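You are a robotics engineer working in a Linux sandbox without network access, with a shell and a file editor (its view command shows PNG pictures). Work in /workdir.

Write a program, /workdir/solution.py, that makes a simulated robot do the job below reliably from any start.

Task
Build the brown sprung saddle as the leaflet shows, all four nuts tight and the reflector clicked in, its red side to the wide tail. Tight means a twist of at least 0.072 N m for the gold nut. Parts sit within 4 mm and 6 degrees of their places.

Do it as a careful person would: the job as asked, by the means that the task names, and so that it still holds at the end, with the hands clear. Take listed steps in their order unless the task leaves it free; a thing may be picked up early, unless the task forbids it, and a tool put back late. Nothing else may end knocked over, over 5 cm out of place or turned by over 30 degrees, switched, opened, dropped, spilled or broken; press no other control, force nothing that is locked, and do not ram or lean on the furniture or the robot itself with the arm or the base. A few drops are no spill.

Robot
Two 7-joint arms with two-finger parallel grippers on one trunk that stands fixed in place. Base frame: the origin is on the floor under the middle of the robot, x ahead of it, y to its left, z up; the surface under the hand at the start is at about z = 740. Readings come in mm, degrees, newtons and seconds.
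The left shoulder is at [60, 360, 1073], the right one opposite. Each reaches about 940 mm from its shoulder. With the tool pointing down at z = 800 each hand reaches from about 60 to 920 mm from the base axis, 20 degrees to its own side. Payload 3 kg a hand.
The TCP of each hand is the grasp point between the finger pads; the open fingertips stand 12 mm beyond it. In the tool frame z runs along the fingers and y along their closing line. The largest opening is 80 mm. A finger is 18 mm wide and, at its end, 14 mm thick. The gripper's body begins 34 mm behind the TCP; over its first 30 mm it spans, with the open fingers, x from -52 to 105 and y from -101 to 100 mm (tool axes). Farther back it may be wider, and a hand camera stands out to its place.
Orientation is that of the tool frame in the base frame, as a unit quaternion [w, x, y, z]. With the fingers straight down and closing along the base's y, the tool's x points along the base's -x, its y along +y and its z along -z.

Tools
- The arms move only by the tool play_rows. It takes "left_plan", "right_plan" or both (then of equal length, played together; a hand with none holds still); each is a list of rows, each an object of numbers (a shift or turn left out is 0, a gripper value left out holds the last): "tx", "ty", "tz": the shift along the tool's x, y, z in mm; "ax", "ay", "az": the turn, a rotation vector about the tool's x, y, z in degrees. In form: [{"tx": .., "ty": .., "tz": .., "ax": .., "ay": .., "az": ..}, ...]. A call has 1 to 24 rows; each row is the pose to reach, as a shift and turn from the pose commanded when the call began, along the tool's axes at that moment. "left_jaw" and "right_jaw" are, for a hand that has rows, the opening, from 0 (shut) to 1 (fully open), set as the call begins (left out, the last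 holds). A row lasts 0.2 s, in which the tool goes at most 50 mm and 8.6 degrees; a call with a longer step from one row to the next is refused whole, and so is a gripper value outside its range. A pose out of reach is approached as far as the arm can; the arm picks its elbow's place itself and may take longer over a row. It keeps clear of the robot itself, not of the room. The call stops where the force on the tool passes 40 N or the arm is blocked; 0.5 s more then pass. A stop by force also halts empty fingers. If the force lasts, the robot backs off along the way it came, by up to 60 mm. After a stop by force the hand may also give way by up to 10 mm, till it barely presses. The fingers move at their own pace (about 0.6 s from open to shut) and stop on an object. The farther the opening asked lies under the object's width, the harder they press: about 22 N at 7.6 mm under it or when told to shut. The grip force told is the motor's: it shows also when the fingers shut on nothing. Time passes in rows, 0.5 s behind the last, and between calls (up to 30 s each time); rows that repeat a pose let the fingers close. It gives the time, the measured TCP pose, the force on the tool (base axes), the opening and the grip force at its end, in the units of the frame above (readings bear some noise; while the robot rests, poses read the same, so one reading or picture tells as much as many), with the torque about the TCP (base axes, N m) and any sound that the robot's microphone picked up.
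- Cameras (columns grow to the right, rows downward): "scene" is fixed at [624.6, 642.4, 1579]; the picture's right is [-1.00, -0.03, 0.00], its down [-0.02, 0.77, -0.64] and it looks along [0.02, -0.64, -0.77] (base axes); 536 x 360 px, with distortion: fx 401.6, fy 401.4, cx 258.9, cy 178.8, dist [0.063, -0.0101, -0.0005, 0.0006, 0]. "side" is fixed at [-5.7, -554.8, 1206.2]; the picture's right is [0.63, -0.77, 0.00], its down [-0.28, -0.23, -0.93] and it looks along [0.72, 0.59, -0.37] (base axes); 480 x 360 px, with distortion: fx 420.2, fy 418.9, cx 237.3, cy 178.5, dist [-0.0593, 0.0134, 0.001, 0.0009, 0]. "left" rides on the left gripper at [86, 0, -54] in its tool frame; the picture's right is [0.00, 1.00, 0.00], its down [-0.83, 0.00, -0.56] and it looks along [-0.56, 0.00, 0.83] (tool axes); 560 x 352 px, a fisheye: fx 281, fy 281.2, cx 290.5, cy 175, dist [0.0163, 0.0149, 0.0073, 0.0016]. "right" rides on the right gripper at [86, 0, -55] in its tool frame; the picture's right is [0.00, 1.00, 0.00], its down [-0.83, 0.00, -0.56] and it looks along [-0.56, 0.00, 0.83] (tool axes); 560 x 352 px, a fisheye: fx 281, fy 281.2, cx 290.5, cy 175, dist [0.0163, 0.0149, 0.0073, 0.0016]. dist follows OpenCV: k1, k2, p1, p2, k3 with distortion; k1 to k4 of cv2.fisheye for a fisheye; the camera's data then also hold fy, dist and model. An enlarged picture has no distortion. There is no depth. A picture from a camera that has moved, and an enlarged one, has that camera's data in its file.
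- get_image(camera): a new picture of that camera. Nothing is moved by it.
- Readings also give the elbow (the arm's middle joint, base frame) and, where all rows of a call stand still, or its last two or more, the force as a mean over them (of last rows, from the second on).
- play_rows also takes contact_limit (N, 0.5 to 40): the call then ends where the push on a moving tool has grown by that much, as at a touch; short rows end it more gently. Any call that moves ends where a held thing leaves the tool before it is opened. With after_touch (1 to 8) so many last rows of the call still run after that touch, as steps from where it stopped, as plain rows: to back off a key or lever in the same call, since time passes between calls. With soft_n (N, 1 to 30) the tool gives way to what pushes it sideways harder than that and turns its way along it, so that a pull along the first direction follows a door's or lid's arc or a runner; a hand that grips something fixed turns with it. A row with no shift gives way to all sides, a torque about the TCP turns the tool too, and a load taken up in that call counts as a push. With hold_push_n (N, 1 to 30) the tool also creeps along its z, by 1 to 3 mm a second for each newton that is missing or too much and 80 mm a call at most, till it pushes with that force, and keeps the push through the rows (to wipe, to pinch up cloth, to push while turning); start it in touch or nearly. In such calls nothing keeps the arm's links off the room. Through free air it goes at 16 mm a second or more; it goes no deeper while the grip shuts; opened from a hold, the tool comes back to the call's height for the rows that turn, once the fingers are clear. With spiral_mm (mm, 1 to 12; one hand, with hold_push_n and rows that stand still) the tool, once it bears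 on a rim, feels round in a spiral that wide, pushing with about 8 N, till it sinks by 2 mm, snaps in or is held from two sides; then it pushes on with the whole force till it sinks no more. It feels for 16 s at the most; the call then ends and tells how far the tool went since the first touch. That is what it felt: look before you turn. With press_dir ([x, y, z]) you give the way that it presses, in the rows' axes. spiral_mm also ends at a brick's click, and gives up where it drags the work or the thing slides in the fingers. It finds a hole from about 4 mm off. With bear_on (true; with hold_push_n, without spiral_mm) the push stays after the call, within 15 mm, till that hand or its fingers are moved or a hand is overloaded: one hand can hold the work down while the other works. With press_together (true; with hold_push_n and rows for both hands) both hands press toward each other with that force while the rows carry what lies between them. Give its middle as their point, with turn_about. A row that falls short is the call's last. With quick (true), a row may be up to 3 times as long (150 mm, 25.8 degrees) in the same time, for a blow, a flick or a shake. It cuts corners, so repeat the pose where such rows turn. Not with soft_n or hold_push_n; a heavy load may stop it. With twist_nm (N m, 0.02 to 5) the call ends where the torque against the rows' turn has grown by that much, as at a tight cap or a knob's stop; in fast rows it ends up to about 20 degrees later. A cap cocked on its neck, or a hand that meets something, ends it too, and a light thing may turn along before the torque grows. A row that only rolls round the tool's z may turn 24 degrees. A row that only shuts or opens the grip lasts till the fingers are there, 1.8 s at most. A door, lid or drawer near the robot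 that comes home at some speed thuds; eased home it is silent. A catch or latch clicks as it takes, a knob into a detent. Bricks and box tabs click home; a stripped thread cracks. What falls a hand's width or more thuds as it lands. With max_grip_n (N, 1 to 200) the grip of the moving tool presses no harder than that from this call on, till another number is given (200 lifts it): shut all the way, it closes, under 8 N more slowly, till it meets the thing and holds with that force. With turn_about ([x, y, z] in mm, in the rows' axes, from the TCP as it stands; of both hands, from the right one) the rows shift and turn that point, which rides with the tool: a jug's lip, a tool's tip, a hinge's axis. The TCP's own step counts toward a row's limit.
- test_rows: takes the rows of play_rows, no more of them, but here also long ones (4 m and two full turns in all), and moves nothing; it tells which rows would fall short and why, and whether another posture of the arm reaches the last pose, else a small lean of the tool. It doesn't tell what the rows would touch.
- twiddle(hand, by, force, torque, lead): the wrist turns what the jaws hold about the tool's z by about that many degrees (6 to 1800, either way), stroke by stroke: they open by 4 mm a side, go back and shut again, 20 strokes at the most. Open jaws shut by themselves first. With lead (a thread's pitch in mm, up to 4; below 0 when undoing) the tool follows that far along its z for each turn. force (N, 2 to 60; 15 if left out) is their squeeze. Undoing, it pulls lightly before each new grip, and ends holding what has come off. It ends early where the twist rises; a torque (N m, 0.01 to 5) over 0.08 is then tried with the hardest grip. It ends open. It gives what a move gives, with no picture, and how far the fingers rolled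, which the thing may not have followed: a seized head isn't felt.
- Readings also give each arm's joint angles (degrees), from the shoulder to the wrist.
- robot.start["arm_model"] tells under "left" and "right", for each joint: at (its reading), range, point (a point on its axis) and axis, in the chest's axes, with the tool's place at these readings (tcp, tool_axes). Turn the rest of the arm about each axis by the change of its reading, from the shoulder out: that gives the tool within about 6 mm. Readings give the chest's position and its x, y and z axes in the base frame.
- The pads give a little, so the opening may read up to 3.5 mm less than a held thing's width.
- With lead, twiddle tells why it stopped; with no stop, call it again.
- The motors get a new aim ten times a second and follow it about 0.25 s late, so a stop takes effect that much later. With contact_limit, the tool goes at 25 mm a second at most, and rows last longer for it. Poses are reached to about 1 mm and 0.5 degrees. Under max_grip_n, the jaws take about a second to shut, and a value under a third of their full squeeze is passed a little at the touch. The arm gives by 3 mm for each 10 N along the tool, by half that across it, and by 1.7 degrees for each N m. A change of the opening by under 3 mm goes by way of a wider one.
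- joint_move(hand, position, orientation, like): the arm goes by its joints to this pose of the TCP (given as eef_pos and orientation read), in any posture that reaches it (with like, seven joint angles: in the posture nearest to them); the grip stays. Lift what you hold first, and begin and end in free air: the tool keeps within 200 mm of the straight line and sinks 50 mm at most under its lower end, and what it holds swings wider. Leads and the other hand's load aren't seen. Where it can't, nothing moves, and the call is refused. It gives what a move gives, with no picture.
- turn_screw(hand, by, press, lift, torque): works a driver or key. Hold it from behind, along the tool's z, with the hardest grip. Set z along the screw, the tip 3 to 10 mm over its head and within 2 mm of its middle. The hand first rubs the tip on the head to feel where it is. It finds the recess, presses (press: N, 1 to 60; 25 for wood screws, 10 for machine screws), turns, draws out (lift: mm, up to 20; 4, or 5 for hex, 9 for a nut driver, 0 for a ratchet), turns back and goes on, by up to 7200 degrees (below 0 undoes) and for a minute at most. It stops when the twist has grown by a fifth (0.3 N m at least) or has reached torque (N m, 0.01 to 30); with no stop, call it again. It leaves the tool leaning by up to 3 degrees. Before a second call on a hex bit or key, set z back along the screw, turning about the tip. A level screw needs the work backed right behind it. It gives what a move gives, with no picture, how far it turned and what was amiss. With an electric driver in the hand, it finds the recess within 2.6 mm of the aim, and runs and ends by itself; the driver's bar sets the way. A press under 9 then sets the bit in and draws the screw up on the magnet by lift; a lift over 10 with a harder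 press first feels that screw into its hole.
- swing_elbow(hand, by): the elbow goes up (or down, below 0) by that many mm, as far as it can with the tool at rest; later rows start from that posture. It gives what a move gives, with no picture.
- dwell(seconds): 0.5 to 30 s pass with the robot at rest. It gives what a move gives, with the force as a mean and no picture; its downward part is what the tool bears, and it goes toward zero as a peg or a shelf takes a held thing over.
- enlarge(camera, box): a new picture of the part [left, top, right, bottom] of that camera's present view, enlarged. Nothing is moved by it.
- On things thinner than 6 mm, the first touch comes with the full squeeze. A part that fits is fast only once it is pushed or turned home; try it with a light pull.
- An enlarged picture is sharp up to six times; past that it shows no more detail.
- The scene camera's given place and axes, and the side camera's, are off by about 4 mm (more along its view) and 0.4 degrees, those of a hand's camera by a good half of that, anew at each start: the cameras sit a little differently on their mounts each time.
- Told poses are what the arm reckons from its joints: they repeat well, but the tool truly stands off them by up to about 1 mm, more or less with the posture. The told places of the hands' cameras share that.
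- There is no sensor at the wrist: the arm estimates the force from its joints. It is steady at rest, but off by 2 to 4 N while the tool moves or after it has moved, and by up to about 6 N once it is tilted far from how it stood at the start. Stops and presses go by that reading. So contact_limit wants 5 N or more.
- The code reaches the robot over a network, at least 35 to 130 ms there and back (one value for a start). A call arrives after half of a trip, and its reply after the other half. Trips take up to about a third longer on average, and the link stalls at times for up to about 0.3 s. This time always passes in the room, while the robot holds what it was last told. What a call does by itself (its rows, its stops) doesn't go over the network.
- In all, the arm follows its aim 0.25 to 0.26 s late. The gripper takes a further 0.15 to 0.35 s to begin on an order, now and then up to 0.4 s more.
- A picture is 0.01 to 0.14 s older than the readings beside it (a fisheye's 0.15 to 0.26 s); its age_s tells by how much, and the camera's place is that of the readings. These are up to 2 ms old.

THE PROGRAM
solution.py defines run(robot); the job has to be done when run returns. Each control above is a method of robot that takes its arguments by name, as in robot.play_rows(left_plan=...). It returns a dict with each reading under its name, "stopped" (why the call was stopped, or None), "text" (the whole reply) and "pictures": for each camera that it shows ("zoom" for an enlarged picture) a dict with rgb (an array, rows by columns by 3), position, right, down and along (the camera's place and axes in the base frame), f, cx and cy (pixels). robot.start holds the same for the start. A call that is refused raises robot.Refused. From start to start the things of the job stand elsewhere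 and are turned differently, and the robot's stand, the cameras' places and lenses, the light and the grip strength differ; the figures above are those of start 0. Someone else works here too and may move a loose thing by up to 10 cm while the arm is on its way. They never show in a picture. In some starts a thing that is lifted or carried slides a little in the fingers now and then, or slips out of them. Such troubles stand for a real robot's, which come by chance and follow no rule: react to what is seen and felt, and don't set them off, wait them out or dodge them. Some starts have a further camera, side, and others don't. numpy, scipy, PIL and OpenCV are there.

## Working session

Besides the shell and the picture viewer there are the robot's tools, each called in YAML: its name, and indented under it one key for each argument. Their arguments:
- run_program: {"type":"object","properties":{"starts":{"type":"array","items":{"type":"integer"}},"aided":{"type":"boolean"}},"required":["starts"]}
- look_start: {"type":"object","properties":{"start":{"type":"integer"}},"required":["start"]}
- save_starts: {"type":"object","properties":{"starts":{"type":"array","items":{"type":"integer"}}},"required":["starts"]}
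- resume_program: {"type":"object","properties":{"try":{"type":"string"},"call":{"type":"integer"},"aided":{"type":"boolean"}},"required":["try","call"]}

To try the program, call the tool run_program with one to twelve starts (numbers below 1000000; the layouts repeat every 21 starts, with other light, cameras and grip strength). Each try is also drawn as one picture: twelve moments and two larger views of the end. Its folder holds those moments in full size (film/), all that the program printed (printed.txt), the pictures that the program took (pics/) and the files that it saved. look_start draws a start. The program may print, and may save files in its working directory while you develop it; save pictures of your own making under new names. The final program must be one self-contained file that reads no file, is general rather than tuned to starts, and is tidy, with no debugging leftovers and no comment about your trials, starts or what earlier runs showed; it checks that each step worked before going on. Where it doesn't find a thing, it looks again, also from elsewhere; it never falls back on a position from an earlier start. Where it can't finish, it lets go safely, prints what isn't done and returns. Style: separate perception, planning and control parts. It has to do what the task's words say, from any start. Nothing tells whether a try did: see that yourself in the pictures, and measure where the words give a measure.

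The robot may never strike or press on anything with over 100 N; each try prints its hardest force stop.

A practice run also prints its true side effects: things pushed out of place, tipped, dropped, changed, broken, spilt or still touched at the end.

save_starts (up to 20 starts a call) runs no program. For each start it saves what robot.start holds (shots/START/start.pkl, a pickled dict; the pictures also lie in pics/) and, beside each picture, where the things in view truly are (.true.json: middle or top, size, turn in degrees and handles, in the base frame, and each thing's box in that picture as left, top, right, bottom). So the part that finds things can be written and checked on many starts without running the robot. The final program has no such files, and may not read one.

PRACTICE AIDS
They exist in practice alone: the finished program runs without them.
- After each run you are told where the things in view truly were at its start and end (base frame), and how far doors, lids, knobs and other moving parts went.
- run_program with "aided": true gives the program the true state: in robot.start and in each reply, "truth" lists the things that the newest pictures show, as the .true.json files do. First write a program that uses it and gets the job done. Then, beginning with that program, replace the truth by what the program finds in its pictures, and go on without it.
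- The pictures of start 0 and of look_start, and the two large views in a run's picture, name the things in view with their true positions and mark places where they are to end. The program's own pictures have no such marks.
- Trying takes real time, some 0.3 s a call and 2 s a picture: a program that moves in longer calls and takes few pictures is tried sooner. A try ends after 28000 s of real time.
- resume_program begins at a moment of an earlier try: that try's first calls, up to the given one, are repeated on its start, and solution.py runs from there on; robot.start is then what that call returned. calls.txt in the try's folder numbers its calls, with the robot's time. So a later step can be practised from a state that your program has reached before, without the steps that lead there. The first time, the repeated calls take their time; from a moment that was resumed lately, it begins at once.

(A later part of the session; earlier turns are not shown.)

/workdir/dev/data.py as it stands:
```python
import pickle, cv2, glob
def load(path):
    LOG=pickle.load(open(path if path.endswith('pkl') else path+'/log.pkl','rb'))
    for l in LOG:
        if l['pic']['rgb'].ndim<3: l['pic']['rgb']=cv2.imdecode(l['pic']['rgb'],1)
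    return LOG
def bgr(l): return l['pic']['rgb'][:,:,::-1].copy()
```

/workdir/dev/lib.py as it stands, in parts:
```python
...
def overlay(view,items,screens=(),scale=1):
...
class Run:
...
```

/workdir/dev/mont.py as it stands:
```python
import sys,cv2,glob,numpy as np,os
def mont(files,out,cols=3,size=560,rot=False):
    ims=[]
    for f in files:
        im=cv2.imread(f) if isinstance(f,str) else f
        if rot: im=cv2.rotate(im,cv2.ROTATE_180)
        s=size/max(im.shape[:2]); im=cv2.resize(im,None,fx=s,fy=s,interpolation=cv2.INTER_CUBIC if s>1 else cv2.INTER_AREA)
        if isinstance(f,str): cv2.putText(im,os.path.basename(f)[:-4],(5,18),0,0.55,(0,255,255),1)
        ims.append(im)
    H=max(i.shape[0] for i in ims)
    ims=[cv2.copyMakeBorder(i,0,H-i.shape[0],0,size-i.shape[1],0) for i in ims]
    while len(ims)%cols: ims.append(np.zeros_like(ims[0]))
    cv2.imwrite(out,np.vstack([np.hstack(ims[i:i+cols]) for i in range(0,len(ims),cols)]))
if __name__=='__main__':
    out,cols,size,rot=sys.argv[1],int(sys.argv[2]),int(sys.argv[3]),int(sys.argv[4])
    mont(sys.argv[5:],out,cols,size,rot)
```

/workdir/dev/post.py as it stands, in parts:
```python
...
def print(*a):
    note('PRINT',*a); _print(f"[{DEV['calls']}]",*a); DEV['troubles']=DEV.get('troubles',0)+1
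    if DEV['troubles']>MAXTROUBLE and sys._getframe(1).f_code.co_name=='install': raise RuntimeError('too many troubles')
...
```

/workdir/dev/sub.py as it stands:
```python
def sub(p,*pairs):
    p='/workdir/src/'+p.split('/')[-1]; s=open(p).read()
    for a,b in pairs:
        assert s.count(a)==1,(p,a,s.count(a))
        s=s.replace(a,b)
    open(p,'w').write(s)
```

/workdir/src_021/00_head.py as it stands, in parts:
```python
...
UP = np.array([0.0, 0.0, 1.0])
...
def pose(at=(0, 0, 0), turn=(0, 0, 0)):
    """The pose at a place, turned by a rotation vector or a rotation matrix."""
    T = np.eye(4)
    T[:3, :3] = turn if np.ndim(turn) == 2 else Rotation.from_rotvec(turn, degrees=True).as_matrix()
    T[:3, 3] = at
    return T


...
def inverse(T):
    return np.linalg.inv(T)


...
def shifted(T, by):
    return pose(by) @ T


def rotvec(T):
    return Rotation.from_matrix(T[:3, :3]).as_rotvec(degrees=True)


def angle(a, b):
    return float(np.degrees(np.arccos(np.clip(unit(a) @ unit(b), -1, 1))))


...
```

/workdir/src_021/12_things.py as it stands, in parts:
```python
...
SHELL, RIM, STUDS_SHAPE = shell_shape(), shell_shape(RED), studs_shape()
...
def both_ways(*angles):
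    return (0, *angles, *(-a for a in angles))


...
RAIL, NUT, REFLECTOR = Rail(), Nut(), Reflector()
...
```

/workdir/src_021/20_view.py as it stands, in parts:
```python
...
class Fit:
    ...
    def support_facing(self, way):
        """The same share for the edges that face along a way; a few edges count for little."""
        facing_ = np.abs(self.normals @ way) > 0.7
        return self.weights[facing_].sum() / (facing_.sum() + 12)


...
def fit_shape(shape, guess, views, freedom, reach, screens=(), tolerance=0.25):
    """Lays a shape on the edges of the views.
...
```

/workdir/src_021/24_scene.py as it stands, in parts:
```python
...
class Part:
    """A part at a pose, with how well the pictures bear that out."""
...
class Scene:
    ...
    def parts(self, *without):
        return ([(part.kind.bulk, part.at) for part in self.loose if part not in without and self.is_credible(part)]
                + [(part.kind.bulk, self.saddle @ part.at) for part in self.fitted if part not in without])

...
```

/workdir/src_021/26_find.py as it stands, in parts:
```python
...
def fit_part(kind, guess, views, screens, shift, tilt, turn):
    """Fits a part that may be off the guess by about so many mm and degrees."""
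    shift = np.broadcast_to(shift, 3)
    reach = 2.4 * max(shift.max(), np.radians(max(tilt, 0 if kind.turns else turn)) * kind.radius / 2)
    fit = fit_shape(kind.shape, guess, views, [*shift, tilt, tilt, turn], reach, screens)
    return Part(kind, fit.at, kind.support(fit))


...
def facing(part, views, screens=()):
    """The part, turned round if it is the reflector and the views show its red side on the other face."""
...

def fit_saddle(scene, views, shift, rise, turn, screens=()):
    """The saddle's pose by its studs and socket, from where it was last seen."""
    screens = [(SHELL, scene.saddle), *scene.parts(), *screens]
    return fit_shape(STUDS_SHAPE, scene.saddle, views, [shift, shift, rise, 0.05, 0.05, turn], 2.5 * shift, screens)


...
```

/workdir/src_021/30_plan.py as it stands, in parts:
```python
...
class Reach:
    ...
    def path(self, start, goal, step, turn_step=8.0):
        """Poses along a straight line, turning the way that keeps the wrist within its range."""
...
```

```bash
cd /workdir && awk '/=========.* reflector/{n++} n>=1' runs/021_start2/dev.txt | cut -c1-200 | grep -v "reply\|likeliest\|refit\|^   " | head -90
```

```text
[798 1447s] ========= reflector [-108.    0.   20.]
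[803 1461s] #198 spot_parts/inspect 5s 
[803 1461s] #199 polished/inspect 1s reflector [888.1  31.6 759.1] tilt 0 sup 0.70 err [ 0.1  0.6 -0.9] truetilt 0 dyaw -0 moved [0. 0. 0.]
[803 1461s] #200 plan_pick/choose 2s [888.1  31.6 759.1] cost 32.9 left lean 32 turn -108 str 712 griplean 5 skew 38 spare True
[805 1474s] #201 fit_part/pick_up 0s reflector [887.7  31.  759.2] tilt 0 sup 0.35 err [-0.3 -0.  -0.8] truetilt 0 dyaw -0 moved [-0.4 -0.6  0.1]
[807 1478s]    ease True short [ 2.3 -0.3  5.6] F [0.6, -0.2, -1.3] w 32.5
[807 1478s] PRINT reflector: the fingers met something on their way down
[812 1490s] #207 spot_parts/inspect 10s 
[812 1490s] #208 polished/inspect 1s reflector [887.6  30.9 759.4] tilt 0 sup 0.52 err [-0.4 -0.1 -0.6] truetilt 0 dyaw -0 moved [ 0. -0. -0.]
[812 1490s] #209 plan_pick/choose 2s [887.6  30.9 759.4] cost 37.5 left lean 32 turn -117 str 711 griplean 5 skew 43 spare True
[814 1505s] #210 fit_part/pick_up 0s reflector [887.7  31.  759.3] tilt 0 sup 0.37 err [-0.3 -0.  -0.7] truetilt 0 dyaw -0 moved [ 0.1  0.1 -0.1]
[816 1509s]    ease True short [0.1 0.2 0.4] F [1.0, 0.3, -1.0] w 34.1
[817 1510s]    jaws 9.9 grip 32.1 F [1.0, 0.3, -1.4] off [-0.   0.3  0.1]
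[820 1517s]    ease True short [ 1.  -0.6  1.1] F [0.4, 0.3, 3.0] w 9.9
[826 1528s] #216 spot_parts/inspect 2s 
[826 1528s] #217 polished/inspect 1s reflector [586.1 165.6 771.1] tilt 1 sup 0.68 err [ 0.1 -0.4 -0.9] truetilt 0 dyaw -0 moved [-0.  0.  0.]
[826 1528s] #218 plan_pick/choose 0s [586.1 165.6 771.1] cost 1.0 left lean 1 turn -59 str 482 griplean 0 skew 0 spare False
[828 1533s] #219 fit_part/pick_up 0s reflector [585.6 165.8 771.3] tilt 1 sup 0.65 err [-0.4 -0.2 -0.7] truetilt 0 dyaw -0 moved [-0.5  0.3  0.2]
[830 1537s]    ease True short [ 0.6  0.9 -0.2] F [1.1, 0.1, -0.9] w 67.9
[831 1539s]    jaws 55.5 grip 31.6 F [1.1, 0.2, -0.9] off [ 0.6  0.9 -0.2]
[837 1549s] #220 fit_held/line_up 0s moved [-1.1  0.  -0.2] axis [-0.1  0.6  0. ] reflector [579.6 -77.9 875.4] tilt 1 sup 0.55 err [-0.4  0.1 -0.6] truetilt 1 dyaw 0
[837 1549s] #221 fit_saddle/line_up 0s moved [ 2.4  0.1 -0.4] -0.0 sup 0.31 n 106 err [-0.9 -5.5  0.5] yaw -0.6/-3.0
[839 1552s]    ease False short [ 1.2 -0.5 17.4] F [1.2, 0.0, 0.9] w 55.5
[840 1554s]    ease False short [ 0.9 -0.3 17.3] F [0.5, 0.3, 1.8] w 55.5
[841 1555s]    ease True short [-0.6  0.9 -1.1] F [0.3, -0.2, -0.9] w 55.5
[846 1560s] #222 fit_held/line_up 0s moved [-0.2  0.   0.1] axis [ 0.   0.2 -0. ] reflector [583.9 -27.1 875.8] tilt 0 sup 0.56 err [-1.1 -0.1 -1.2] truetilt 2 dyaw 0
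[846 1560s] #223 fit_saddle/line_up 0s moved [ 0.9  0.4 -0.2] -0.3 sup 0.42 n 105 err [ 0.  -5.1  0.4] yaw -0.9/-3.0
[848 1564s]    ease False short [ 1.5 -0.4 17.7] F [0.8, 1.0, -0.4] w 55.5
[849 1566s]    ease False short [ 0.4 -0.7 17.4] F [-0.5, 0.3, 1.6] w 55.5
[850 1566s]    ease True short [ 0.1  0.1 -0.5] F [0.1, 0.3, -1.1] w 55.5
[855 1572s] #224 fit_held/line_up 0s moved [-0. -0. -0.] axis [ 0.  -0.4  0. ] reflector [584.1 -26.2 874.9] tilt 1 sup 0.55 err [-0.9 -0.2 -1.1] truetilt 2 dyaw 0
[855 1572s] #225 fit_saddle/line_up 0s moved [ 0.1  0.  -0.1] -0.2 sup 0.43 n 107 err [ 0.1 -5.1  0.3] yaw -1.1/-3.0
[857 1575s]    ease False short [ 1.9 -0.1 17.8] F [0.6, 0.1, -0.1] w 55.5
[858 1577s]    ease False short [ 1.2 -0.3 17.6] F [-0.4, 0.8, 0.3] w 55.5
[859 1578s]    ease True short [-0.9  0.8 -0.6] F [0.0, 1.7, -1.7] w 55.5
[864 1583s] #226 fit_held/line_up 0s moved [ 0.  -0.  -0.1] axis [ 0.  -0.4  0. ] reflector [584.9 -25.7 875.7] tilt 0 sup 0.55 err [-1.1  0.3 -1.3] truetilt 2 dyaw -0
[864 1583s] #227 fit_saddle/line_up 0s moved [-0.   0.2 -0. ] -0.2 sup 0.52 n 97 err [ 0.  -4.9  0.3] yaw -1.3/-3.0
[866 1587s]    ease False short [ 0.8 -1.  17.3] F [0.0, 0.9, 0.1] w 55.5
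[867 1588s]    ease False short [ 0.9 -0.9 17.3] F [-0.3, 0.2, 0.7] w 55.5
[868 1589s]    ease True short [-0.5  0.4 -0.3] F [-0.5, 0.1, -1.7] w 55.5
[869 1591s] PRINT reflector: it does not go down onto its seat
[871 1596s]    ease True short [-1.8  1.3  1.8] F [0.1, 1.6, 2.7] w 55.5
[877 1605s] #233 spot_parts/inspect 2s 
[877 1605s] #234 polished/inspect 1s reflector [590.8 174.2 771.2] tilt 0 sup 0.72 err [-0.2  0.2 -0.8] truetilt 0 dyaw -0 moved [ 0. -0.  0.]
[877 1605s] #235 plan_pick/choose 0s [590.8 174.2 771.2] cost 0.2 left lean 0 turn -180 str 480 griplean 0 skew 0 spare False
[879 1609s] #236 fit_part/pick_up 0s reflector [591.1 174.3 771.3] tilt 0 sup 0.78 err [ 0.1  0.3 -0.7] truetilt 0 dyaw -0 moved [0.4 0.1 0.1]
[881 1613s]    ease True short [0.3 0.7 0.4] F [0.6, 0.6, -1.0] w 67.6
[882 1614s]    jaws 55.5 grip 32.0 F [1.0, 0.5, -2.1] off [ 0.4  0.5 -0. ]
[887 1621s] #237 fit_held/line_up 0s moved [-0.8 -0.  -0.3] axis [0.4 2.1 0. ] reflector [582.9 -75.3 874.3] tilt 2 sup 0.55 err [-1.1 -0.3 -1.7] truetilt 0 dyaw 0
[887 1621s] #238 fit_saddle/line_up 0s moved [0.1 2.1 0.1] -0.6 sup 0.63 n 91 err [ 0.2 -2.8  0.3] yaw -1.9/-3.0
[889 1625s]    ease False short [ 0.7 -0.9 17.7] F [-0.3, 1.2, 0.6] w 55.5
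[890 1626s]    ease False short [ 0.9 -0.4 17.8] F [-0.1, 2.4, 2.2] w 55.5
[891 1628s]    ease True short [-0.6  0.5 -0.8] F [0.6, 1.0, -1.3] w 55.5
[896 1633s] #239 fit_held/line_up 0s moved [-0.1  0.  -0.1] axis [-0.1 -1.7 -0. ] reflector [584.8 -22.3 875. ] tilt 2 sup 0.57 err [-1.2 -0.3 -1. ] truetilt 3 dyaw -0
[896 1633s] #240 fit_saddle/line_up 0s moved [-0.2  0.5 -0.3] -0.2 sup 0.61 n 118 err [ 0.  -2.3  0.1] yaw -2.2/-3.0
[898 1636s]    ease False short [ 1.6 -0.9 17.9] F [0.7, -0.2, 0.4] w 55.5
[899 1638s]    ease False short [ 1.4 -0.  18. ] F [-0.6, 0.6, 2.5] w 55.5
[900 1639s]    ease True short [-0.2  0.  -1.2] F [0.8, 0.7, -0.9] w 55.5
[905 1644s] #241 fit_held/line_up 0s moved [-0.  0.  0.] axis [0.  0.4 0. ] reflector [585.4 -22.3 874.9] tilt 1 sup 0.54 err [-0.6 -0.3 -1.1] truetilt 1 dyaw -0
[905 1644s] #242 fit_saddle/line_up 0s moved [-0.1  1.9 -0.2] -0.4 sup 0.79 n 97 err [-0.1 -0.4 -0.1] yaw -2.6/-3.0
[907 1648s]    ease False short [-0.8  0.4  8.1] F [-1.8, 1.3, 0.6] w 55.5
[911 1652s] #243 fit_part/confirm 0s reflector [582.9 -43.2 852.1] tilt 1 sup 0.31 err [-1.1  0.8  2.1] truetilt 0 dyaw 2 moved [-0.5 -0.1  3.2]
[913 1660s] PRINT The saddle is built.
```

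```bash
cd /workdir && sed -n '218,250p' runs/021_start8/dev.txt | cut -c1-200; echo; sed -n '136,165p' runs/021_start1/dev.txt | cut -c1-200; echo;  sed -n '20,40p' runs/021_start19/dev.txt | cut -c1-330
```

```text
[251 622s] #110 plan_drag/drag 5s right lean 36 turn -46 str 711 open 80.0 hooked True slopes [21.9 27.4] by [ -0. -80.   0.] cost 13.1
[255 645s]    ease True short [ 0.3 -0.2  0.5] F [-0.1, 0.0, -0.4] w 80.1
[256 646s]     reply ["stopped in row 2 (right hand): the force on the tool changed by as much as was asked; the commanded pose now lies on the row's line, as far along as t"]  {'contact_limit': 7}
[256 646s]    ease False short [-0.2 -0.3  5.1] F [0.2, -0.5, -0.2] w 80.1
[258 652s] #111 plan_pick/likeliest 0s [ 816.9 -188.3  745.8] NONE
[262 658s] #112 fit_part/refit 0s small cap [ 815.8 -190.5  745.1] tilt 6 sup 0.11 err [-1.2 11.5 -0.9] truetilt 0 moved [-1.1 -2.2 -0.8]
[262 658s] #113 spot_parts/inspect 14s 
        small cap [ 816.3 -202.6  745.3] tilt 1 sup 0.53 err [-0.7 -0.6 -0.7] truetilt 0
[262 658s] #114 polished/inspect 2s small cap [ 816.3 -202.6  745.4] tilt 1 sup 0.53 err [-0.7 -0.6 -0.6] truetilt 0 moved [-0. -0.  0.]
[262 658s] #115 plan_pick/choose 3s [ 816.3 -202.6  745.4] cost 22.6 right lean 6 turn 160 str 681 griplean 7 skew 0 spare True
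[264 683s] #116 fit_part/pick_up 0s small cap [ 815.4 -202.4  745.6] tilt 2 sup 0.70 err [-1.6 -0.4 -0.4] truetilt 0 moved [-1.   0.2  0.2]
[266 686s]     reply ["stopped in row 4 (right hand): the force on the tool changed by as much as was asked; the commanded pose now lies on the row's line, as far along as t"]  {'contact_limit': 12}
[266 686s]    ease False short [-0.5  0.3  5.7] F [-0.1, 0.1, 1.3] w 45.9
[267 687s]    ease True short [-0.3  0.3  5.4] F [-5.0, 2.4, 10.4] w 46.2
[267 687s] PRINT small cap: the fingers met something on their way down
[268 688s] #117 plan_pick/likeliest 2s [ 816.3 -202.6  745.4] cost 26.3 right lean 6 turn 160 str 681 griplean 7 skew 0 spare True
[272 694s] #118 fit_part/refit 0s small cap [ 815.5 -202.3  746. ] tilt 2 sup 0.67 err [-1.5 -0.3 -0. ] truetilt 0 moved [-0.8  0.3  0.6]
[272 694s] #119 spot_parts/inspect 4s 
        small cap [ 815.5 -202.3  746. ] tilt 2 sup 0.67 err [-1.5 -0.3 -0. ] truetilt 0
[272 694s] #120 polished/inspect 2s small cap [ 815.5 -202.3  746. ] tilt 2 sup 0.67 err [-1.5 -0.3 -0. ] truetilt 0 moved [0. 0. 0.]
[272 694s] #121 plan_pick/choose 0s [ 815.5 -202.3  746. ] NONE
[272 694s] #122 plan_drag/drag 6s right lean 40 turn 107 str 661 open 80.0 hooked True slopes [-24.7 -29.6] by [ 15. -26.   0.] cost -6.3
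[275 712s]    ease True short [ 0.3  0.1 -0.1] F [0.1, -0.4, -0.4] w 80.1
[276 713s]     reply ["stopped in row 2 (right hand): the force on the tool changed by as much as was asked; the commanded pose now lies on the row's line, as far along as t"]  {'contact_limit': 7}
[276 713s]    ease False short [ 0.6 -0.   4.5] F [-0.5, 1.4, -0.3] w 80.1
[278 717s] #123 plan_pick/likeliest 1s [ 827.1 -222.7  746. ] cost 3.0 right lean 2 turn -1 str 705 griplean 0 skew 0 spare False
[282 723s] #124 fit_part/refit 0s small cap [ 830.5 -226.6  745.3] tilt 2 sup 0.48 err [-0.5 -0.6 -0.7] truetilt 0 moved [ 3.4 -3.9 -0.7]
[282 723s] #125 spot_parts/inspect 10s 
        nut [ 693.2 -345.2  756.1] tilt 177 sup 0.61 err [ -8.8  -0.2 -11.9] truetilt 0 dyaw -4
        nut [ 700.8 -289.6  767.9] tilt 0 sup 0.46 err [-1.2  0.4 -0.1] truetilt 0 dyaw 18
        reflector [ 791.6 -315.   771.9] tilt 1 sup 0.74 err [-1.4  0.  -0.1] truetilt 0 dyaw 0
        small cap [ 830.5 -226.6  745.3] tilt 2 sup 0.48 err [-0.5 -0.6 -0.7] truetilt 0
[282 723s] #126 polished/inspect 1s small cap [ 830.5 -226.7  745.4] tilt 2 sup 0.48 err [-0.5 -0.7 -0.6] truetilt 0 moved [-0.  -0.1  0.1]

[173 352s] ========= small cap [ 58. -33.  47.]
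[173 352s] #79 plan_pick/likeliest 0s [ 475.7 -390.   743.6] NONE
[177 359s] #80 fit_part/refit 0s small cap [ 474.6 -390.7  751.6] tilt 34 sup 0.45 err [ 1.6  1.3 -1.4] truetilt 49 moved [-1.1 -0.7  8. ]
[177 359s] #81 spot_parts/inspect 1s 
        small cap [ 474.1 -390.7  753.2] tilt 47 sup 0.64 err [1.1 1.3 0.2] truetilt 49
[177 359s] #82 polished/inspect 2s small cap [ 474.1 -390.7  753.2] tilt 47 sup 0.64 err [1.1 1.3 0.2] truetilt 49 moved [0. 0. 0.]
[177 359s] #83 plan_pick/choose 1s [ 474.1 -390.7  753.2] cost 3.2 right lean 47 turn 187 str 303 griplean 0 skew 0 spare False
[180 372s] #84 fit_part/pick_up 0s small cap [ 473.4 -389.5  753. ] tilt 49 sup 0.63 err [0.4 2.5 0. ] truetilt 49 moved [-0.7  1.2 -0.2]
[182 374s]     reply ['right hand out of reach, approached as far as the arm can: row 4 (row 4: joint 2, 5 at its end (1 is at the shoulder); short by 6.0 mm and 1.0 degrees'] None {'contact_limit': 1
[182 374s]    ease False short [ 1.1 -1.2 19.3] F [0.8, -1.0, -0.8] w 46.1
[183 376s]     reply ['right hand out of reach, approached as far as the arm can: row 2 (row 2: joint 2, 5 at its end (1 is at the shoulder); short by 6.0 mm and 1.0 degrees'] None {'contact_limit': 1
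[183 376s]    ease False short [ 1.  -0.9 15.9] F [1.3, -0.6, -0.9] w 46.1
[183 376s] PRINT small cap: the fingers met something on their way down
[184 377s] #85 plan_pick/likeliest 1s [ 474.1 -390.7  753.2] cost 6.5 right lean 27 turn 6 str 289 griplean 21 skew 0 spare False
[185 380s]     reply ["right hand out of reach, approached as far as the arm can: row 4 (row 4: the arm would meet the robot's body; short by 10.0 mm and 0.0 degrees)"] None {}
[186 386s]    UNWOUND [ -8.4 -37.4  -5.5 147.4  -3.7  70.1 -11.4] off [ 0.1  0.3 -0.4]
[190 392s] #86 fit_part/refit 0s small cap [ 473.8 -390.8  753.1] tilt 49 sup 0.77 err [0.8 1.2 0.1] truetilt 49 moved [-0.3 -0.1 -0.1]
[190 392s] #87 spot_parts/inspect 10s 
        small cap [ 473.8 -390.8  753.1] tilt 49 sup 0.77 err [0.8 1.2 0.1] truetilt 49
[190 392s] #88 polished/inspect 2s small cap [ 473.8 -390.8  753.1] tilt 49 sup 0.77 err [0.8 1.2 0.1] truetilt 49 moved [0. 0. 0.]
[190 392s] #89 plan_pick/choose 1s [ 473.8 -390.8  753.1] cost 5.9 right lean 28 turn -2 str 289 griplean 21 skew 0 spare False
[192 410s] #90 fit_part/pick_up 0s small cap [ 477.7 -390.1  753.8] tilt 48 sup 0.50 err [4.7 1.9 0.8] truetilt 49 moved [3.9 0.8 0.7]
[194 413s]    ease True short [ 0.6  0.5 -0.1] F [0.4, -0.5, -0.9] w 46.1
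[195 414s]    jaws 33.2 grip 34.0 F [0.9, -0.6, -1.3] off [ 0.5  0.3 -0.1]
[200 423s] #91 fit_held/line_up 0s moved [ 0.3 -0.  -1.7] axis [-0.6 -1.  -0.2] small cap [ 699.1 -107.2  919.1] tilt 1 sup 0.74 err [0.1 2.8 1.1] truetilt 2
[200 423s] #92 fit_saddle/line_up 0s moved [0.6 1.  0. ] 0.2 sup 0.56 n 52 err [1.1 1.8 0.1] yaw 0.3/0.0
[202 428s]     reply ["stopped in row 9 (right hand): the force on the tool changed by as much as was asked; the commanded pose now lies on the row's line, as far along as t"]  {'contact_limit': 12}
[202 428s]    ease False short [0.2 0.6 3.8] F [-1.2, 0.7, 2.1] w 33.0
[206 432s] #93 fit_part/confirm 0s small cap [ 698.7 -130.4  878.3] tilt 0 sup 0.69 err [-0.3  2.6  1.3] truetilt 0 moved [-0.9 -0.2 -0.1]
[206 432s] ========= rail frame [-1.  0. 56.]

        nut [ 550.6 -144.2  764.4] tilt 160 sup 0.55 err [ 0.6  0.8 -3.6] truetilt 0 dyaw -28
        nut [602.7 -89.2 767.3] tilt 11 sup 0.57 err [ 0.7  0.8 -0.7] truetilt 0 dyaw -0
        nut [793.6 550.9 749.1] tilt 9 sup 0.26 err [191.6 640.9 -18.9] truetilt 0 dyaw 5
        nut [695.7 550.3 744.4] tilt 165 sup 0.26 err [ 93.7 640.3 -23.6] truetilt 0 dyaw -1
        reflector [ 685.6 -192.5  773.7] tilt 1 sup 0.82 err [0.6 0.5 1.7] truetilt 0 dyaw 1
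        reflector [722.3 533.4 769.9] tilt 15 sup 0.36 err [ 37.3 726.4  -2.1] truetilt 0 dyaw 48
[23 29s] ========= wide spring [-60.  55.  23.]
[23 29s] #8 plan_pick/likeliest 1s [414.4 295.3 776. ] cost 0.9 right lean 8 turn 102 str 685 griplean 0 skew 0 spare False
[23 29s] #9 plan_pick/likeliest 1s [498.  358.5 773.1] cost 1.5 left lean 0 turn -4 str 359 griplean 0 skew 0 spare False
[26 63s]     reply ['right hand out of reach, approached as far as the arm can: row 3 (row 3: the arm would meet the other arm; short by 31.0 mm and 0.0 degrees)'] None {'right_jaw': 1.0}
[27 64s]     reply ['right hand out of reach, approached as far as the arm can: row 1 (row 1: the arm would meet the other arm; short by 31.0 mm and 0.0 degrees)'] None {'right_jaw': 1.0}
[28 65s]     reply ['right hand out of reach, approached as far as the arm can: row 1 (row 1: the arm would meet the other arm; short by 31.0 mm and 0.0 degrees)'] None {'right_jaw': 1.0}
[28 65s] PRINT wide spring: the right arm could not get to its place
[28 65s] #10 plan_pick/likeliest 1s [414.4 295.3 776. ] cost 0.8 right lean 8 turn 102 str 685 griplean 0 skew 0 spare False
[28 65s] #11 plan_pick/likeliest 1s [498.  358.5 773.1] cost 1.5 left lean 0 turn -4 str 359 griplean 0 skew 0 spare False
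[32 72s] #12 fit_part/refit 0s wide spring [412.4 297.3 772.2] tilt 6 sup 0.57 err [-0.6 -0.7 -2.8] truetilt 0 moved [-2.   1.9 -3.8]
[32 72s] #13 spot_parts/inspect 10s 
        wide spring [412.6 299.4 773.3] tilt 0 sup 0.67 err [-0.4  1.4 -1.7] truetilt 0
        wide spring [495.1 358.8 779.5] tilt 1 sup 0.64 err [-0.9  0.8  4.5] truetilt 0
[32 72s] #14 polished/inspect 2s wide spring [412.7 299.4 773.2] tilt 0 sup 0.68 err [-0.3  1.4 -1.8] truetilt 0 moved [ 0.  0. -0.]
[32 72s] #15 plan_pick/choose 1s [412.7 299.4 773.2] cost 0.1 right lean 0 turn 83 str 666 griplean 0 skew 0 spare False
```

```bash
cd /workdir && for f in runs/02*/dev.txt runs/019*/dev.txt runs/018*/dev.txt; do echo "== $f"; awk '/=========.* reflector/{n++} n>=1' $f | grep -A1 "heard" | cut -c1-420 | sed 's/the force on the tool changed[^"]*"//' ; done; grep -h "heard" runs/02*/dev.txt | sed 's/.*heard/heard/' | cut -c1-60 | sort | uniq -c
```

```text
== runs/020_start2/dev.txt
== runs/020_start8/dev.txt
== runs/021_start1/dev.txt
[989 1786s]     reply ['heard: snap', "stopped in row 7 (left hand): ]  {'contact_limit': 18}
[989 1786s]    ease False short [ 0.6  0.2 14. ] F [3.4, -0.5, -5.6] w 55.4
--
[1028 1888s]     reply ['heard: pop'] None {}
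[1032 1892s] #303 fit_held/line_up 1s moved [0.2 0.  0.1] axis [0.2 0.4 0. ] reflector [ 535.9 -120.5  875.2] tilt 1 sup 0.63 err [0.9 0.5 0.2] truetilt 3 dyaw 0
== runs/021_start10/dev.txt
[797 1389s]     reply ['heard: snap', "stopped in row 7 (right hand): ]  {'contact_limit': 18}
[797 1389s]    ease False short [ 0.1 -0.4  8.9] F [2.5, -2.8, 2.0] w 55.6
== runs/021_start11/dev.txt
== runs/021_start15/dev.txt
[822 1486s]     reply ['heard: snap', "stopped in row 7 (right hand): ]  {'contact_limit': 18}
[822 1486s]    ease False short [ 0.3 -0.3  8.8] F [-1.3, 2.2, 0.0] w 55.5
== runs/021_start17/dev.txt
== runs/021_start19/dev.txt
[779 1426s]     reply ['heard: snap', "stopped in row 7 (right hand): ]  {'contact_limit': 18}
[779 1426s]    ease False short [-0.3  0.1  9.1] F [-1.4, 1.5, -0.3] w 55.4
== runs/021_start2/dev.txt
[907 1648s]     reply ['heard: snap', "stopped in row 7 (left hand): ]  {'contact_limit': 18}
[907 1648s]    ease False short [-0.8  0.4  8.1] F [-1.8, 1.3, 0.6] w 55.5
== runs/021_start4/dev.txt
== runs/021_start6/dev.txt
[776 1375s]     reply ['heard: snap', "stopped in row 7 (right hand): ]  {'contact_limit': 18}
[776 1375s]    ease False short [ 0.8 -0.2  8.5] F [2.4, -2.1, 0.4] w 55.4
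== runs/021_start7/dev.txt
[778 1384s]     reply ['heard: snap', "stopped in row 7 (right hand): ]  {'contact_limit': 18}
[778 1384s]    ease False short [-0.1  0.1  8.5] F [-1.5, 0.5, 0.8] w 55.4
== runs/021_start8/dev.txt
[875 1724s]     reply ['heard: snap', "stopped in row 7 (right hand): ]  {'contact_limit': 18}
[875 1724s]    ease False short [ 0.7 -0.3  8.3] F [1.5, 1.9, 1.3] w 55.5
== runs/021_start9/dev.txt
[864 1546s]     reply ['heard: snap', "stopped in row 7 (right hand): ]  {'contact_limit': 18}
[864 1546s]    ease False short [ 0.6 -0.2  9. ] F [-1.9, -1.4, 1.1] w 55.5
== runs/019_start10/dev.txt
== runs/018_start10/dev.txt
      1 heard: pop'] None {}
      2 heard: snap', "stopped in row 7 (left hand): the force on th
      7 heard: snap', "stopped in row 7 (right hand): the force on t
      1 heard: thud', 'stopped in row 11 (right hand): the held thin
      1 heard: thud', 'stopped in row 12 (left hand): the held thing
      1 heard: thud'] None {'right_jaw': 1.0}
```

```bash
cd /workdir && for f in runs/0*/dev.txt; do grep -A9 "plan_pick/choose.*skew [1-9]" $f | grep "choose\|jaws\|fit_held\|PRINT\|ease" | cut -c1-190 | sed "s|^|${f:5:12} |"; done | head -70
```

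```text
016_start0/d [831 1443s] #204 plan_pick/choose 2s [696.8 241.  777.2] cost 12.3 left lean 21 turn -167 str 500 griplean 0 skew 16 spare False
016_start0/d [831 1443s] #205 plan_pick/choose 2s [698.8 278.5 771.3] cost 14.2 left lean 9 turn 14 str 563 griplean 0 skew 16 spare False
016_start0/d [831 1443s] #206 plan_pick/choose 0s [714.1 192.  759. ] NONE
016_start0/d [831 1443s] #207 plan_pick/choose 0s [ 811.6 -172.6  771.6] cost 5.9 right lean 3 turn 152 str 694 griplean 10 skew 0 spare False
016_start0/d [836 1457s] #211 plan_pick/choose 0s [ 808.9 -169.9  771.9] cost 5.8 right lean 1 turn 151 str 689 griplean 0 skew 0 spare False
016_start3/d [804 1435s] #251 plan_pick/choose 2s [527.3 283.  754.7] cost 16.4 right lean 12 turn 73 str 680 griplean 10 skew 16 spare True
016_start3/d [804 1435s] #252 plan_pick/choose 2s [523.4 249.1 758.9] cost 10.6 right lean 3 turn 15 str 669 griplean 0 skew 14 spare False
016_start3/d [809 1459s] #256 plan_pick/choose 0s [ 757.7 -376.8  772.1] cost 1.6 right lean 1 turn 41 str 618 griplean 0 skew 0 spare False
016_start3/d [813 1469s]    ease True short [-0.4 -0.8 -0.2] F [2.8, 0.6, 2.5] w 68.0
016_start3/d [814 1471s]    jaws 55.5 grip 39.8 F [2.5, 1.0, 1.7] off [-0.5 -0.9 -0.3]
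016_start3/d [820 1482s] #258 fit_held/line_up 0s moved [-1.4 -0.2  0.5] axis [0.3 1.4 0. ] reflector [585.4 -25.  874.4] tilt 2 sup 0.55 err [-0.6 -0.  -0.6] truetilt 1 dyaw 0
021_start11/ [869 1580s] #203 plan_pick/choose 2s [ 872.6 -170.1  771.5] cost 11.5 right lean 19 turn 158 str 698 griplean 20 skew 14 spare True
021_start11/ [874 1597s]    ease True short [ 0.6 -0.9 -0.6] F [-1.6, 1.3, 1.3] w 71.0
021_start11/ [875 1598s]    jaws 56.9 grip 24.7 F [-2.6, 0.3, 2.1] off [ 0.6 -1.   0.3]
021_start11/ [876 1599s] PRINT reflector: the fingers did not close on it as they should
021_start11/ [882 1613s] #212 plan_pick/choose 2s [ 873.1 -170.2  771.4] cost 12.5 right lean 20 turn -6 str 692 griplean 20 skew 8 spare True
021_start11/ [886 1624s]    ease True short [-0.2  0.1  0. ] F [-0.8, 1.0, 1.4] w 69.9
021_start11/ [887 1626s]    jaws 56.4 grip 25.1 F [-0.8, 0.5, 0.3] off [-0.3  0.2 -0.1]
021_start11/ [888 1627s] PRINT reflector: the fingers did not close on it as they should
021_start11/ [893 1636s] #222 plan_pick/choose 2s [ 873.3 -169.9  771.1] cost 15.6 right lean 31 turn 80 str 706 griplean 30 skew 8 spare True
021_start11/ [895 1648s] PRINT reflector: it is no longer where it was
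021_start11/ [923 1750s] #254 plan_pick/choose 2s [ 872.8 -169.9  771.7] cost 15.5 right lean 31 turn 80 str 705 griplean 30 skew 8 spare True
021_start11/ [925 1760s] PRINT reflector: it is no longer where it was
021_start11/ [929 1769s] #261 plan_pick/choose 3s [ 872.6 -169.   772.1] cost 15.2 right lean 22 turn 82 str 704 griplean 20 skew 8 spare True
021_start11/ [931 1797s] PRINT reflector: it is no longer where it was
021_start15/ [120 276s] #60 plan_pick/choose 1s [ 868.9 -101.3  763.5] cost 14.1 right lean 18 turn 143 str 711 griplean 10 skew 15 spare False
021_start15/ [125 298s]    ease True short [-0.2  0.3  0.9] F [-1.8, 0.7, 0.1] w 49.6
021_start15/ [126 300s]    jaws 33.7 grip 43.6 F [-2.1, 0.6, 3.4] off [0.3 0.7 1.6]
021_start15/ [131 307s] #62 fit_held/line_up 1s moved [-0.2 -0.  -1.5] axis [ 0.  -0.5  0. ] slim spring [731.6 -51.5 935.7] tilt 1 sup 0.82 err [ 0.6  0.5 -0.3] truetilt 1
021_start15/ [133 312s]    ease True short [0.9 0.1 1.5] F [-2.3, 0.6, 1.7] w 33.7
021_start2/d [803 1461s] #200 plan_pick/choose 2s [888.1  31.6 759.1] cost 32.9 left lean 32 turn -108 str 712 griplean 5 skew 38 spare True
021_start2/d [807 1478s]    ease True short [ 2.3 -0.3  5.6] F [0.6, -0.2, -1.3] w 32.5
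021_start2/d [807 1478s] PRINT reflector: the fingers met something on their way down
021_start2/d [812 1490s] #209 plan_pick/choose 2s [887.6  30.9 759.4] cost 37.5 left lean 32 turn -117 str 711 griplean 5 skew 43 spare True
021_start2/d [816 1509s]    ease True short [0.1 0.2 0.4] F [1.0, 0.3, -1.0] w 34.1
021_start2/d [817 1510s]    jaws 9.9 grip 32.1 F [1.0, 0.3, -1.4] off [-0.   0.3  0.1]
021_start2/d [820 1517s]    ease True short [ 1.  -0.6  1.1] F [0.4, 0.3, 3.0] w 9.9
```

```bash
cd /workdir && cat dev/sub.py && cat > /tmp/e.py <<'E'
import sys; sys.path.insert(0,'dev')
from sub import sub
sub('20_view.py',
('''        """The same share for the edges that face along a way; a few edges count for little."""
        facing_ = np.abs(self.normals @ way) > 0.7
''','''        """The same share for the edges that face most nearly along a way; a few edges count for little."""
        facing_ = np.abs(self.normals @ way) > 0.7 * np.abs(self.normals @ way).max()
'''))
s=open('src/26_find.py').read()
i=s.index('def fit_saddle(')
s=s[:i]+'''def near_or_far(fitted, guess, others):
    """The narrow fit about a guess, unless a wide one about any of the other guesses turns out clearly better."""
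    near = fitted(guess, False)
    wide = sorted((fitted(other, True) for other in others), key=lambda fit: -fit.support)
    far = max((fitted(fit.at, False) for fit in wide[:2]), key=lambda fit: fit.support)
    return far if far.support > 1.15 * near.support else near


def fit_saddle(scene, views, play=4):
    """The saddle's pose by its studs and socket; it may have shifted in its jig by about so many mm since it was seen."""
    screens = [(SHELL, scene.saddle), *scene.parts()]

    def fitted(guess, wide):
        shift, rise, turn = (play, play / 2.5, play / 2) if wide else (1.5, 0.7, 0.5)
        return fit_shape(STUDS_SHAPE, guess, views, [shift, shift, rise, 0.05, 0.05, turn], 2.5 * shift, screens)

    last = shifted(scene.saddle, (scene.board - scene.saddle)[2, 3] * UP)
    return near_or_far(fitted, last, [last @ pose((x, y, 0), (0, 0, turn)) for x, y, turn in play * np.vstack(
        [np.zeros(3), np.eye(3), -np.eye(3)])])


def fit_held(held, views):
    """The pose of the part in the fingers, where it may have slid or swivelled, from views told in the tool's frame."""
    def fitted(guess, wide):
        freedom = [4, 0.6, 4, 3, 6, 3] if wide else [1.5, 0.3, 1.5, 0.7, 2, 0.7]
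        return fit_shape(held.kind.shape, guess, views, freedom, 2.5 * freedom[0])

    moves = [pose((x, 0, z)) for x in both_ways(7) for z in (0, 7, 14)] + [pose((0, 0, z)) for z in (-7, 20)]
    moves += [pose((0, 0, z), (0, swivel, 0)) for z in (0, 10) for swivel in (-14, 14)]
    fit = near_or_far(fitted, held.at, [move @ held.at for move in moves])
    return facing(Part(held.kind, fit.at, fit.support), views)


def fit_placed(kind, guess, views, screens, rises=(0,)):
    """A part that has been left at a pose on the saddle, or so much higher; the saddle may have shifted under it."""
    def fitted(at, wide):
        return fit_part(kind, at, views, screens, *(((4, 4, 3), 5, 10) if wide else ((1.5, 1.5, 1), 1, 4)))

    return near_or_far(fitted, guess, [shifted(guess, rise * UP) for rise in rises])
'''
open('src/26_find.py','w').write(s)
E
python3 /tmp/e.py; cat > dev/heldtest.py <<'E'
import sys,time; sys.path.insert(0,'dev')
from lib import *
part=int(sys.argv[1])
for n,d in enumerate(sorted(glob.glob('runs/021_*'))+sorted(glob.glob('runs/02[2-9]_*'))):
    if n%2!=part or not os.path.exists(d+'/log.pkl'): continue
    R=Run(d[5:])
    for k,l in enumerate(R.log):
        if l['f'] not in sys.argv[2:] or l['by']=='<genexpr>': continue
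        e=R[k]; t0=time.time()
        if l['f']=='fit_held':
            old=e['out']; new=fit_held(*e['args']); dt=time.time()-t0
            dd=(new.at-old.at)[:3,3]; ang=angle(new.at[:3,2],old.at[:3,2])
            if np.linalg.norm(dd)>0.8 or ang>1.5: print(d[5:],k,'held',old.kind.name,f'{old.support:.2f}->{new.support:.2f}',dd,f'{ang:.1f} t{dt:.1f}',flush=True)
        else:
            old=e['out']; sc,V=e['args'][:2]; new=fit_saddle(sc,V); dt=time.time()-t0
            t=[t for t in e['truth'] if t['name']=='brown saddle']
            dd=(new.at-old.at)[:3,3]; ang=rotvec(new.at@inverse(old.at))[2]
            def er(f): return f"{(f.at[:3,3]-t[0]['centre']-[0,0,5]).round(1)} yaw {rotvec(f.at)[2]-t[0]['yaw']-90:.1f}" if t else ''
            if np.linalg.norm(dd)>1.2 or abs(ang)>0.7: print(d[5:],k,'saddle',l['by'],f'n {len(new.weights)} {old.support:.2f}->{new.support:.2f}',er(old),'->',er(new),f't{dt:.1f}',flush=True)
E
cat dev/par.sh; (python3 dev/heldtest.py 0 fit_held > /tmp/h0.txt 2>&1 & python3 dev/heldtest.py 1 fit_held > /tmp/h1.txt 2>&1; wait); cat /tmp/h0.txt /tmp/h1.txt
```

```text
def sub(p,*pairs):
    p='/workdir/src/'+p.split('/')[-1]; s=open(p).read()
    for a,b in pairs:
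        assert s.count(a)==1,(p,a,s.count(a))
        s=s.replace(a,b)
    open(p,'w').write(s)
#!/bin/bash
# runs a test in two halves
(PART=0 PARTS=2 OMP_NUM_THREADS=1 python3 "$@" > /tmp/par0.txt 2>&1 &
PART=1 PARTS=2 OMP_NUM_THREADS=1 python3 "$@" > /tmp/par1.txt 2>&1; wait); sort -V /tmp/par0.txt /tmp/par1.txt
021_start1 15 held wide spring 0.56->0.71 [-0.85 -0.05  5.53] 0.2 t4.5
021_start17 34 held slim spring 0.40->0.63 [ 1.53 -0.34 15.28] 1.8 t3.3
021_start17 36 held slim spring 0.46->0.49 [-3.13 -0.08 12.77] 17.3 t3.4
021_start17 38 held slim spring 0.44->0.63 [ 4.44 -0.38  9.97] 0.9 t3.6
021_start17 40 held slim spring 0.47->0.66 [ 5.05 -0.12  9.4 ] 0.3 t3.2
021_start17 42 held slim spring 0.45->0.64 [ 4.86 -0.04  9.71] 0.5 t3.2
021_start7 198 held reflector 0.49->0.58 [0.97 0.13 0.45] 22.5 t4.5
```

```bash
cd /workdir && grep "#19[6-9] \|#200 " runs/021_start7/dev.txt | cut -c1-200; cat > /tmp/t.py <<'E'
import sys; sys.path.insert(0,'dev')
from lib import *
R=Run('021_start7'); e=R[198]; new=fit_held(*e['args']); V=e['args'][1]
mont([overlay(v,[(REFLECTOR.shape,p.at)]) for p in (e['out'],new) for v in V],'/tmp/a.png',2,640)
print(rotvec(new.at@inverse(e['out'].at)))
E
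python3 /tmp/t.py
```

```text
[766 1360s] #196 plan_pick/choose 0s [ 746.7 -405.4  771.9] cost 1.1 right lean 1 turn 104 str 604 griplean 0 skew 0 spare False
[768 1366s] #197 fit_part/pick_up 0s reflector [ 746.4 -405.9  772. ] tilt 1 sup 0.73 err [0.4 1.1 0. ] truetilt 0 dyaw -0 moved [-0.2 -0.5  0.1]
[776 1379s] #198 fit_held/line_up 1s moved [-0.6  0.  -0.4] axis [-0.1  2.7  0. ] reflector [633.1 -71.  875.1] tilt 3 sup 0.49 err [-0.9  1.  -0.9] truetilt 1 dyaw -0
[776 1379s] #199 fit_saddle/line_up 0s moved [ 0.5  1.3 -0.2] -0.5 sup 0.74 n 104 err [0.7 1.4 0.2] yaw -1.7/-2.0
[782 1388s] #200 fit_part/confirm 0s reflector [633.5 -93.5 850. ] tilt 1 sup 0.39 err [ 0.5  0.5 -0. ] truetilt 0 dyaw 0 moved [-0.3 -0.3  0.4]
[ -1.82 -22.39  -1.17]
```

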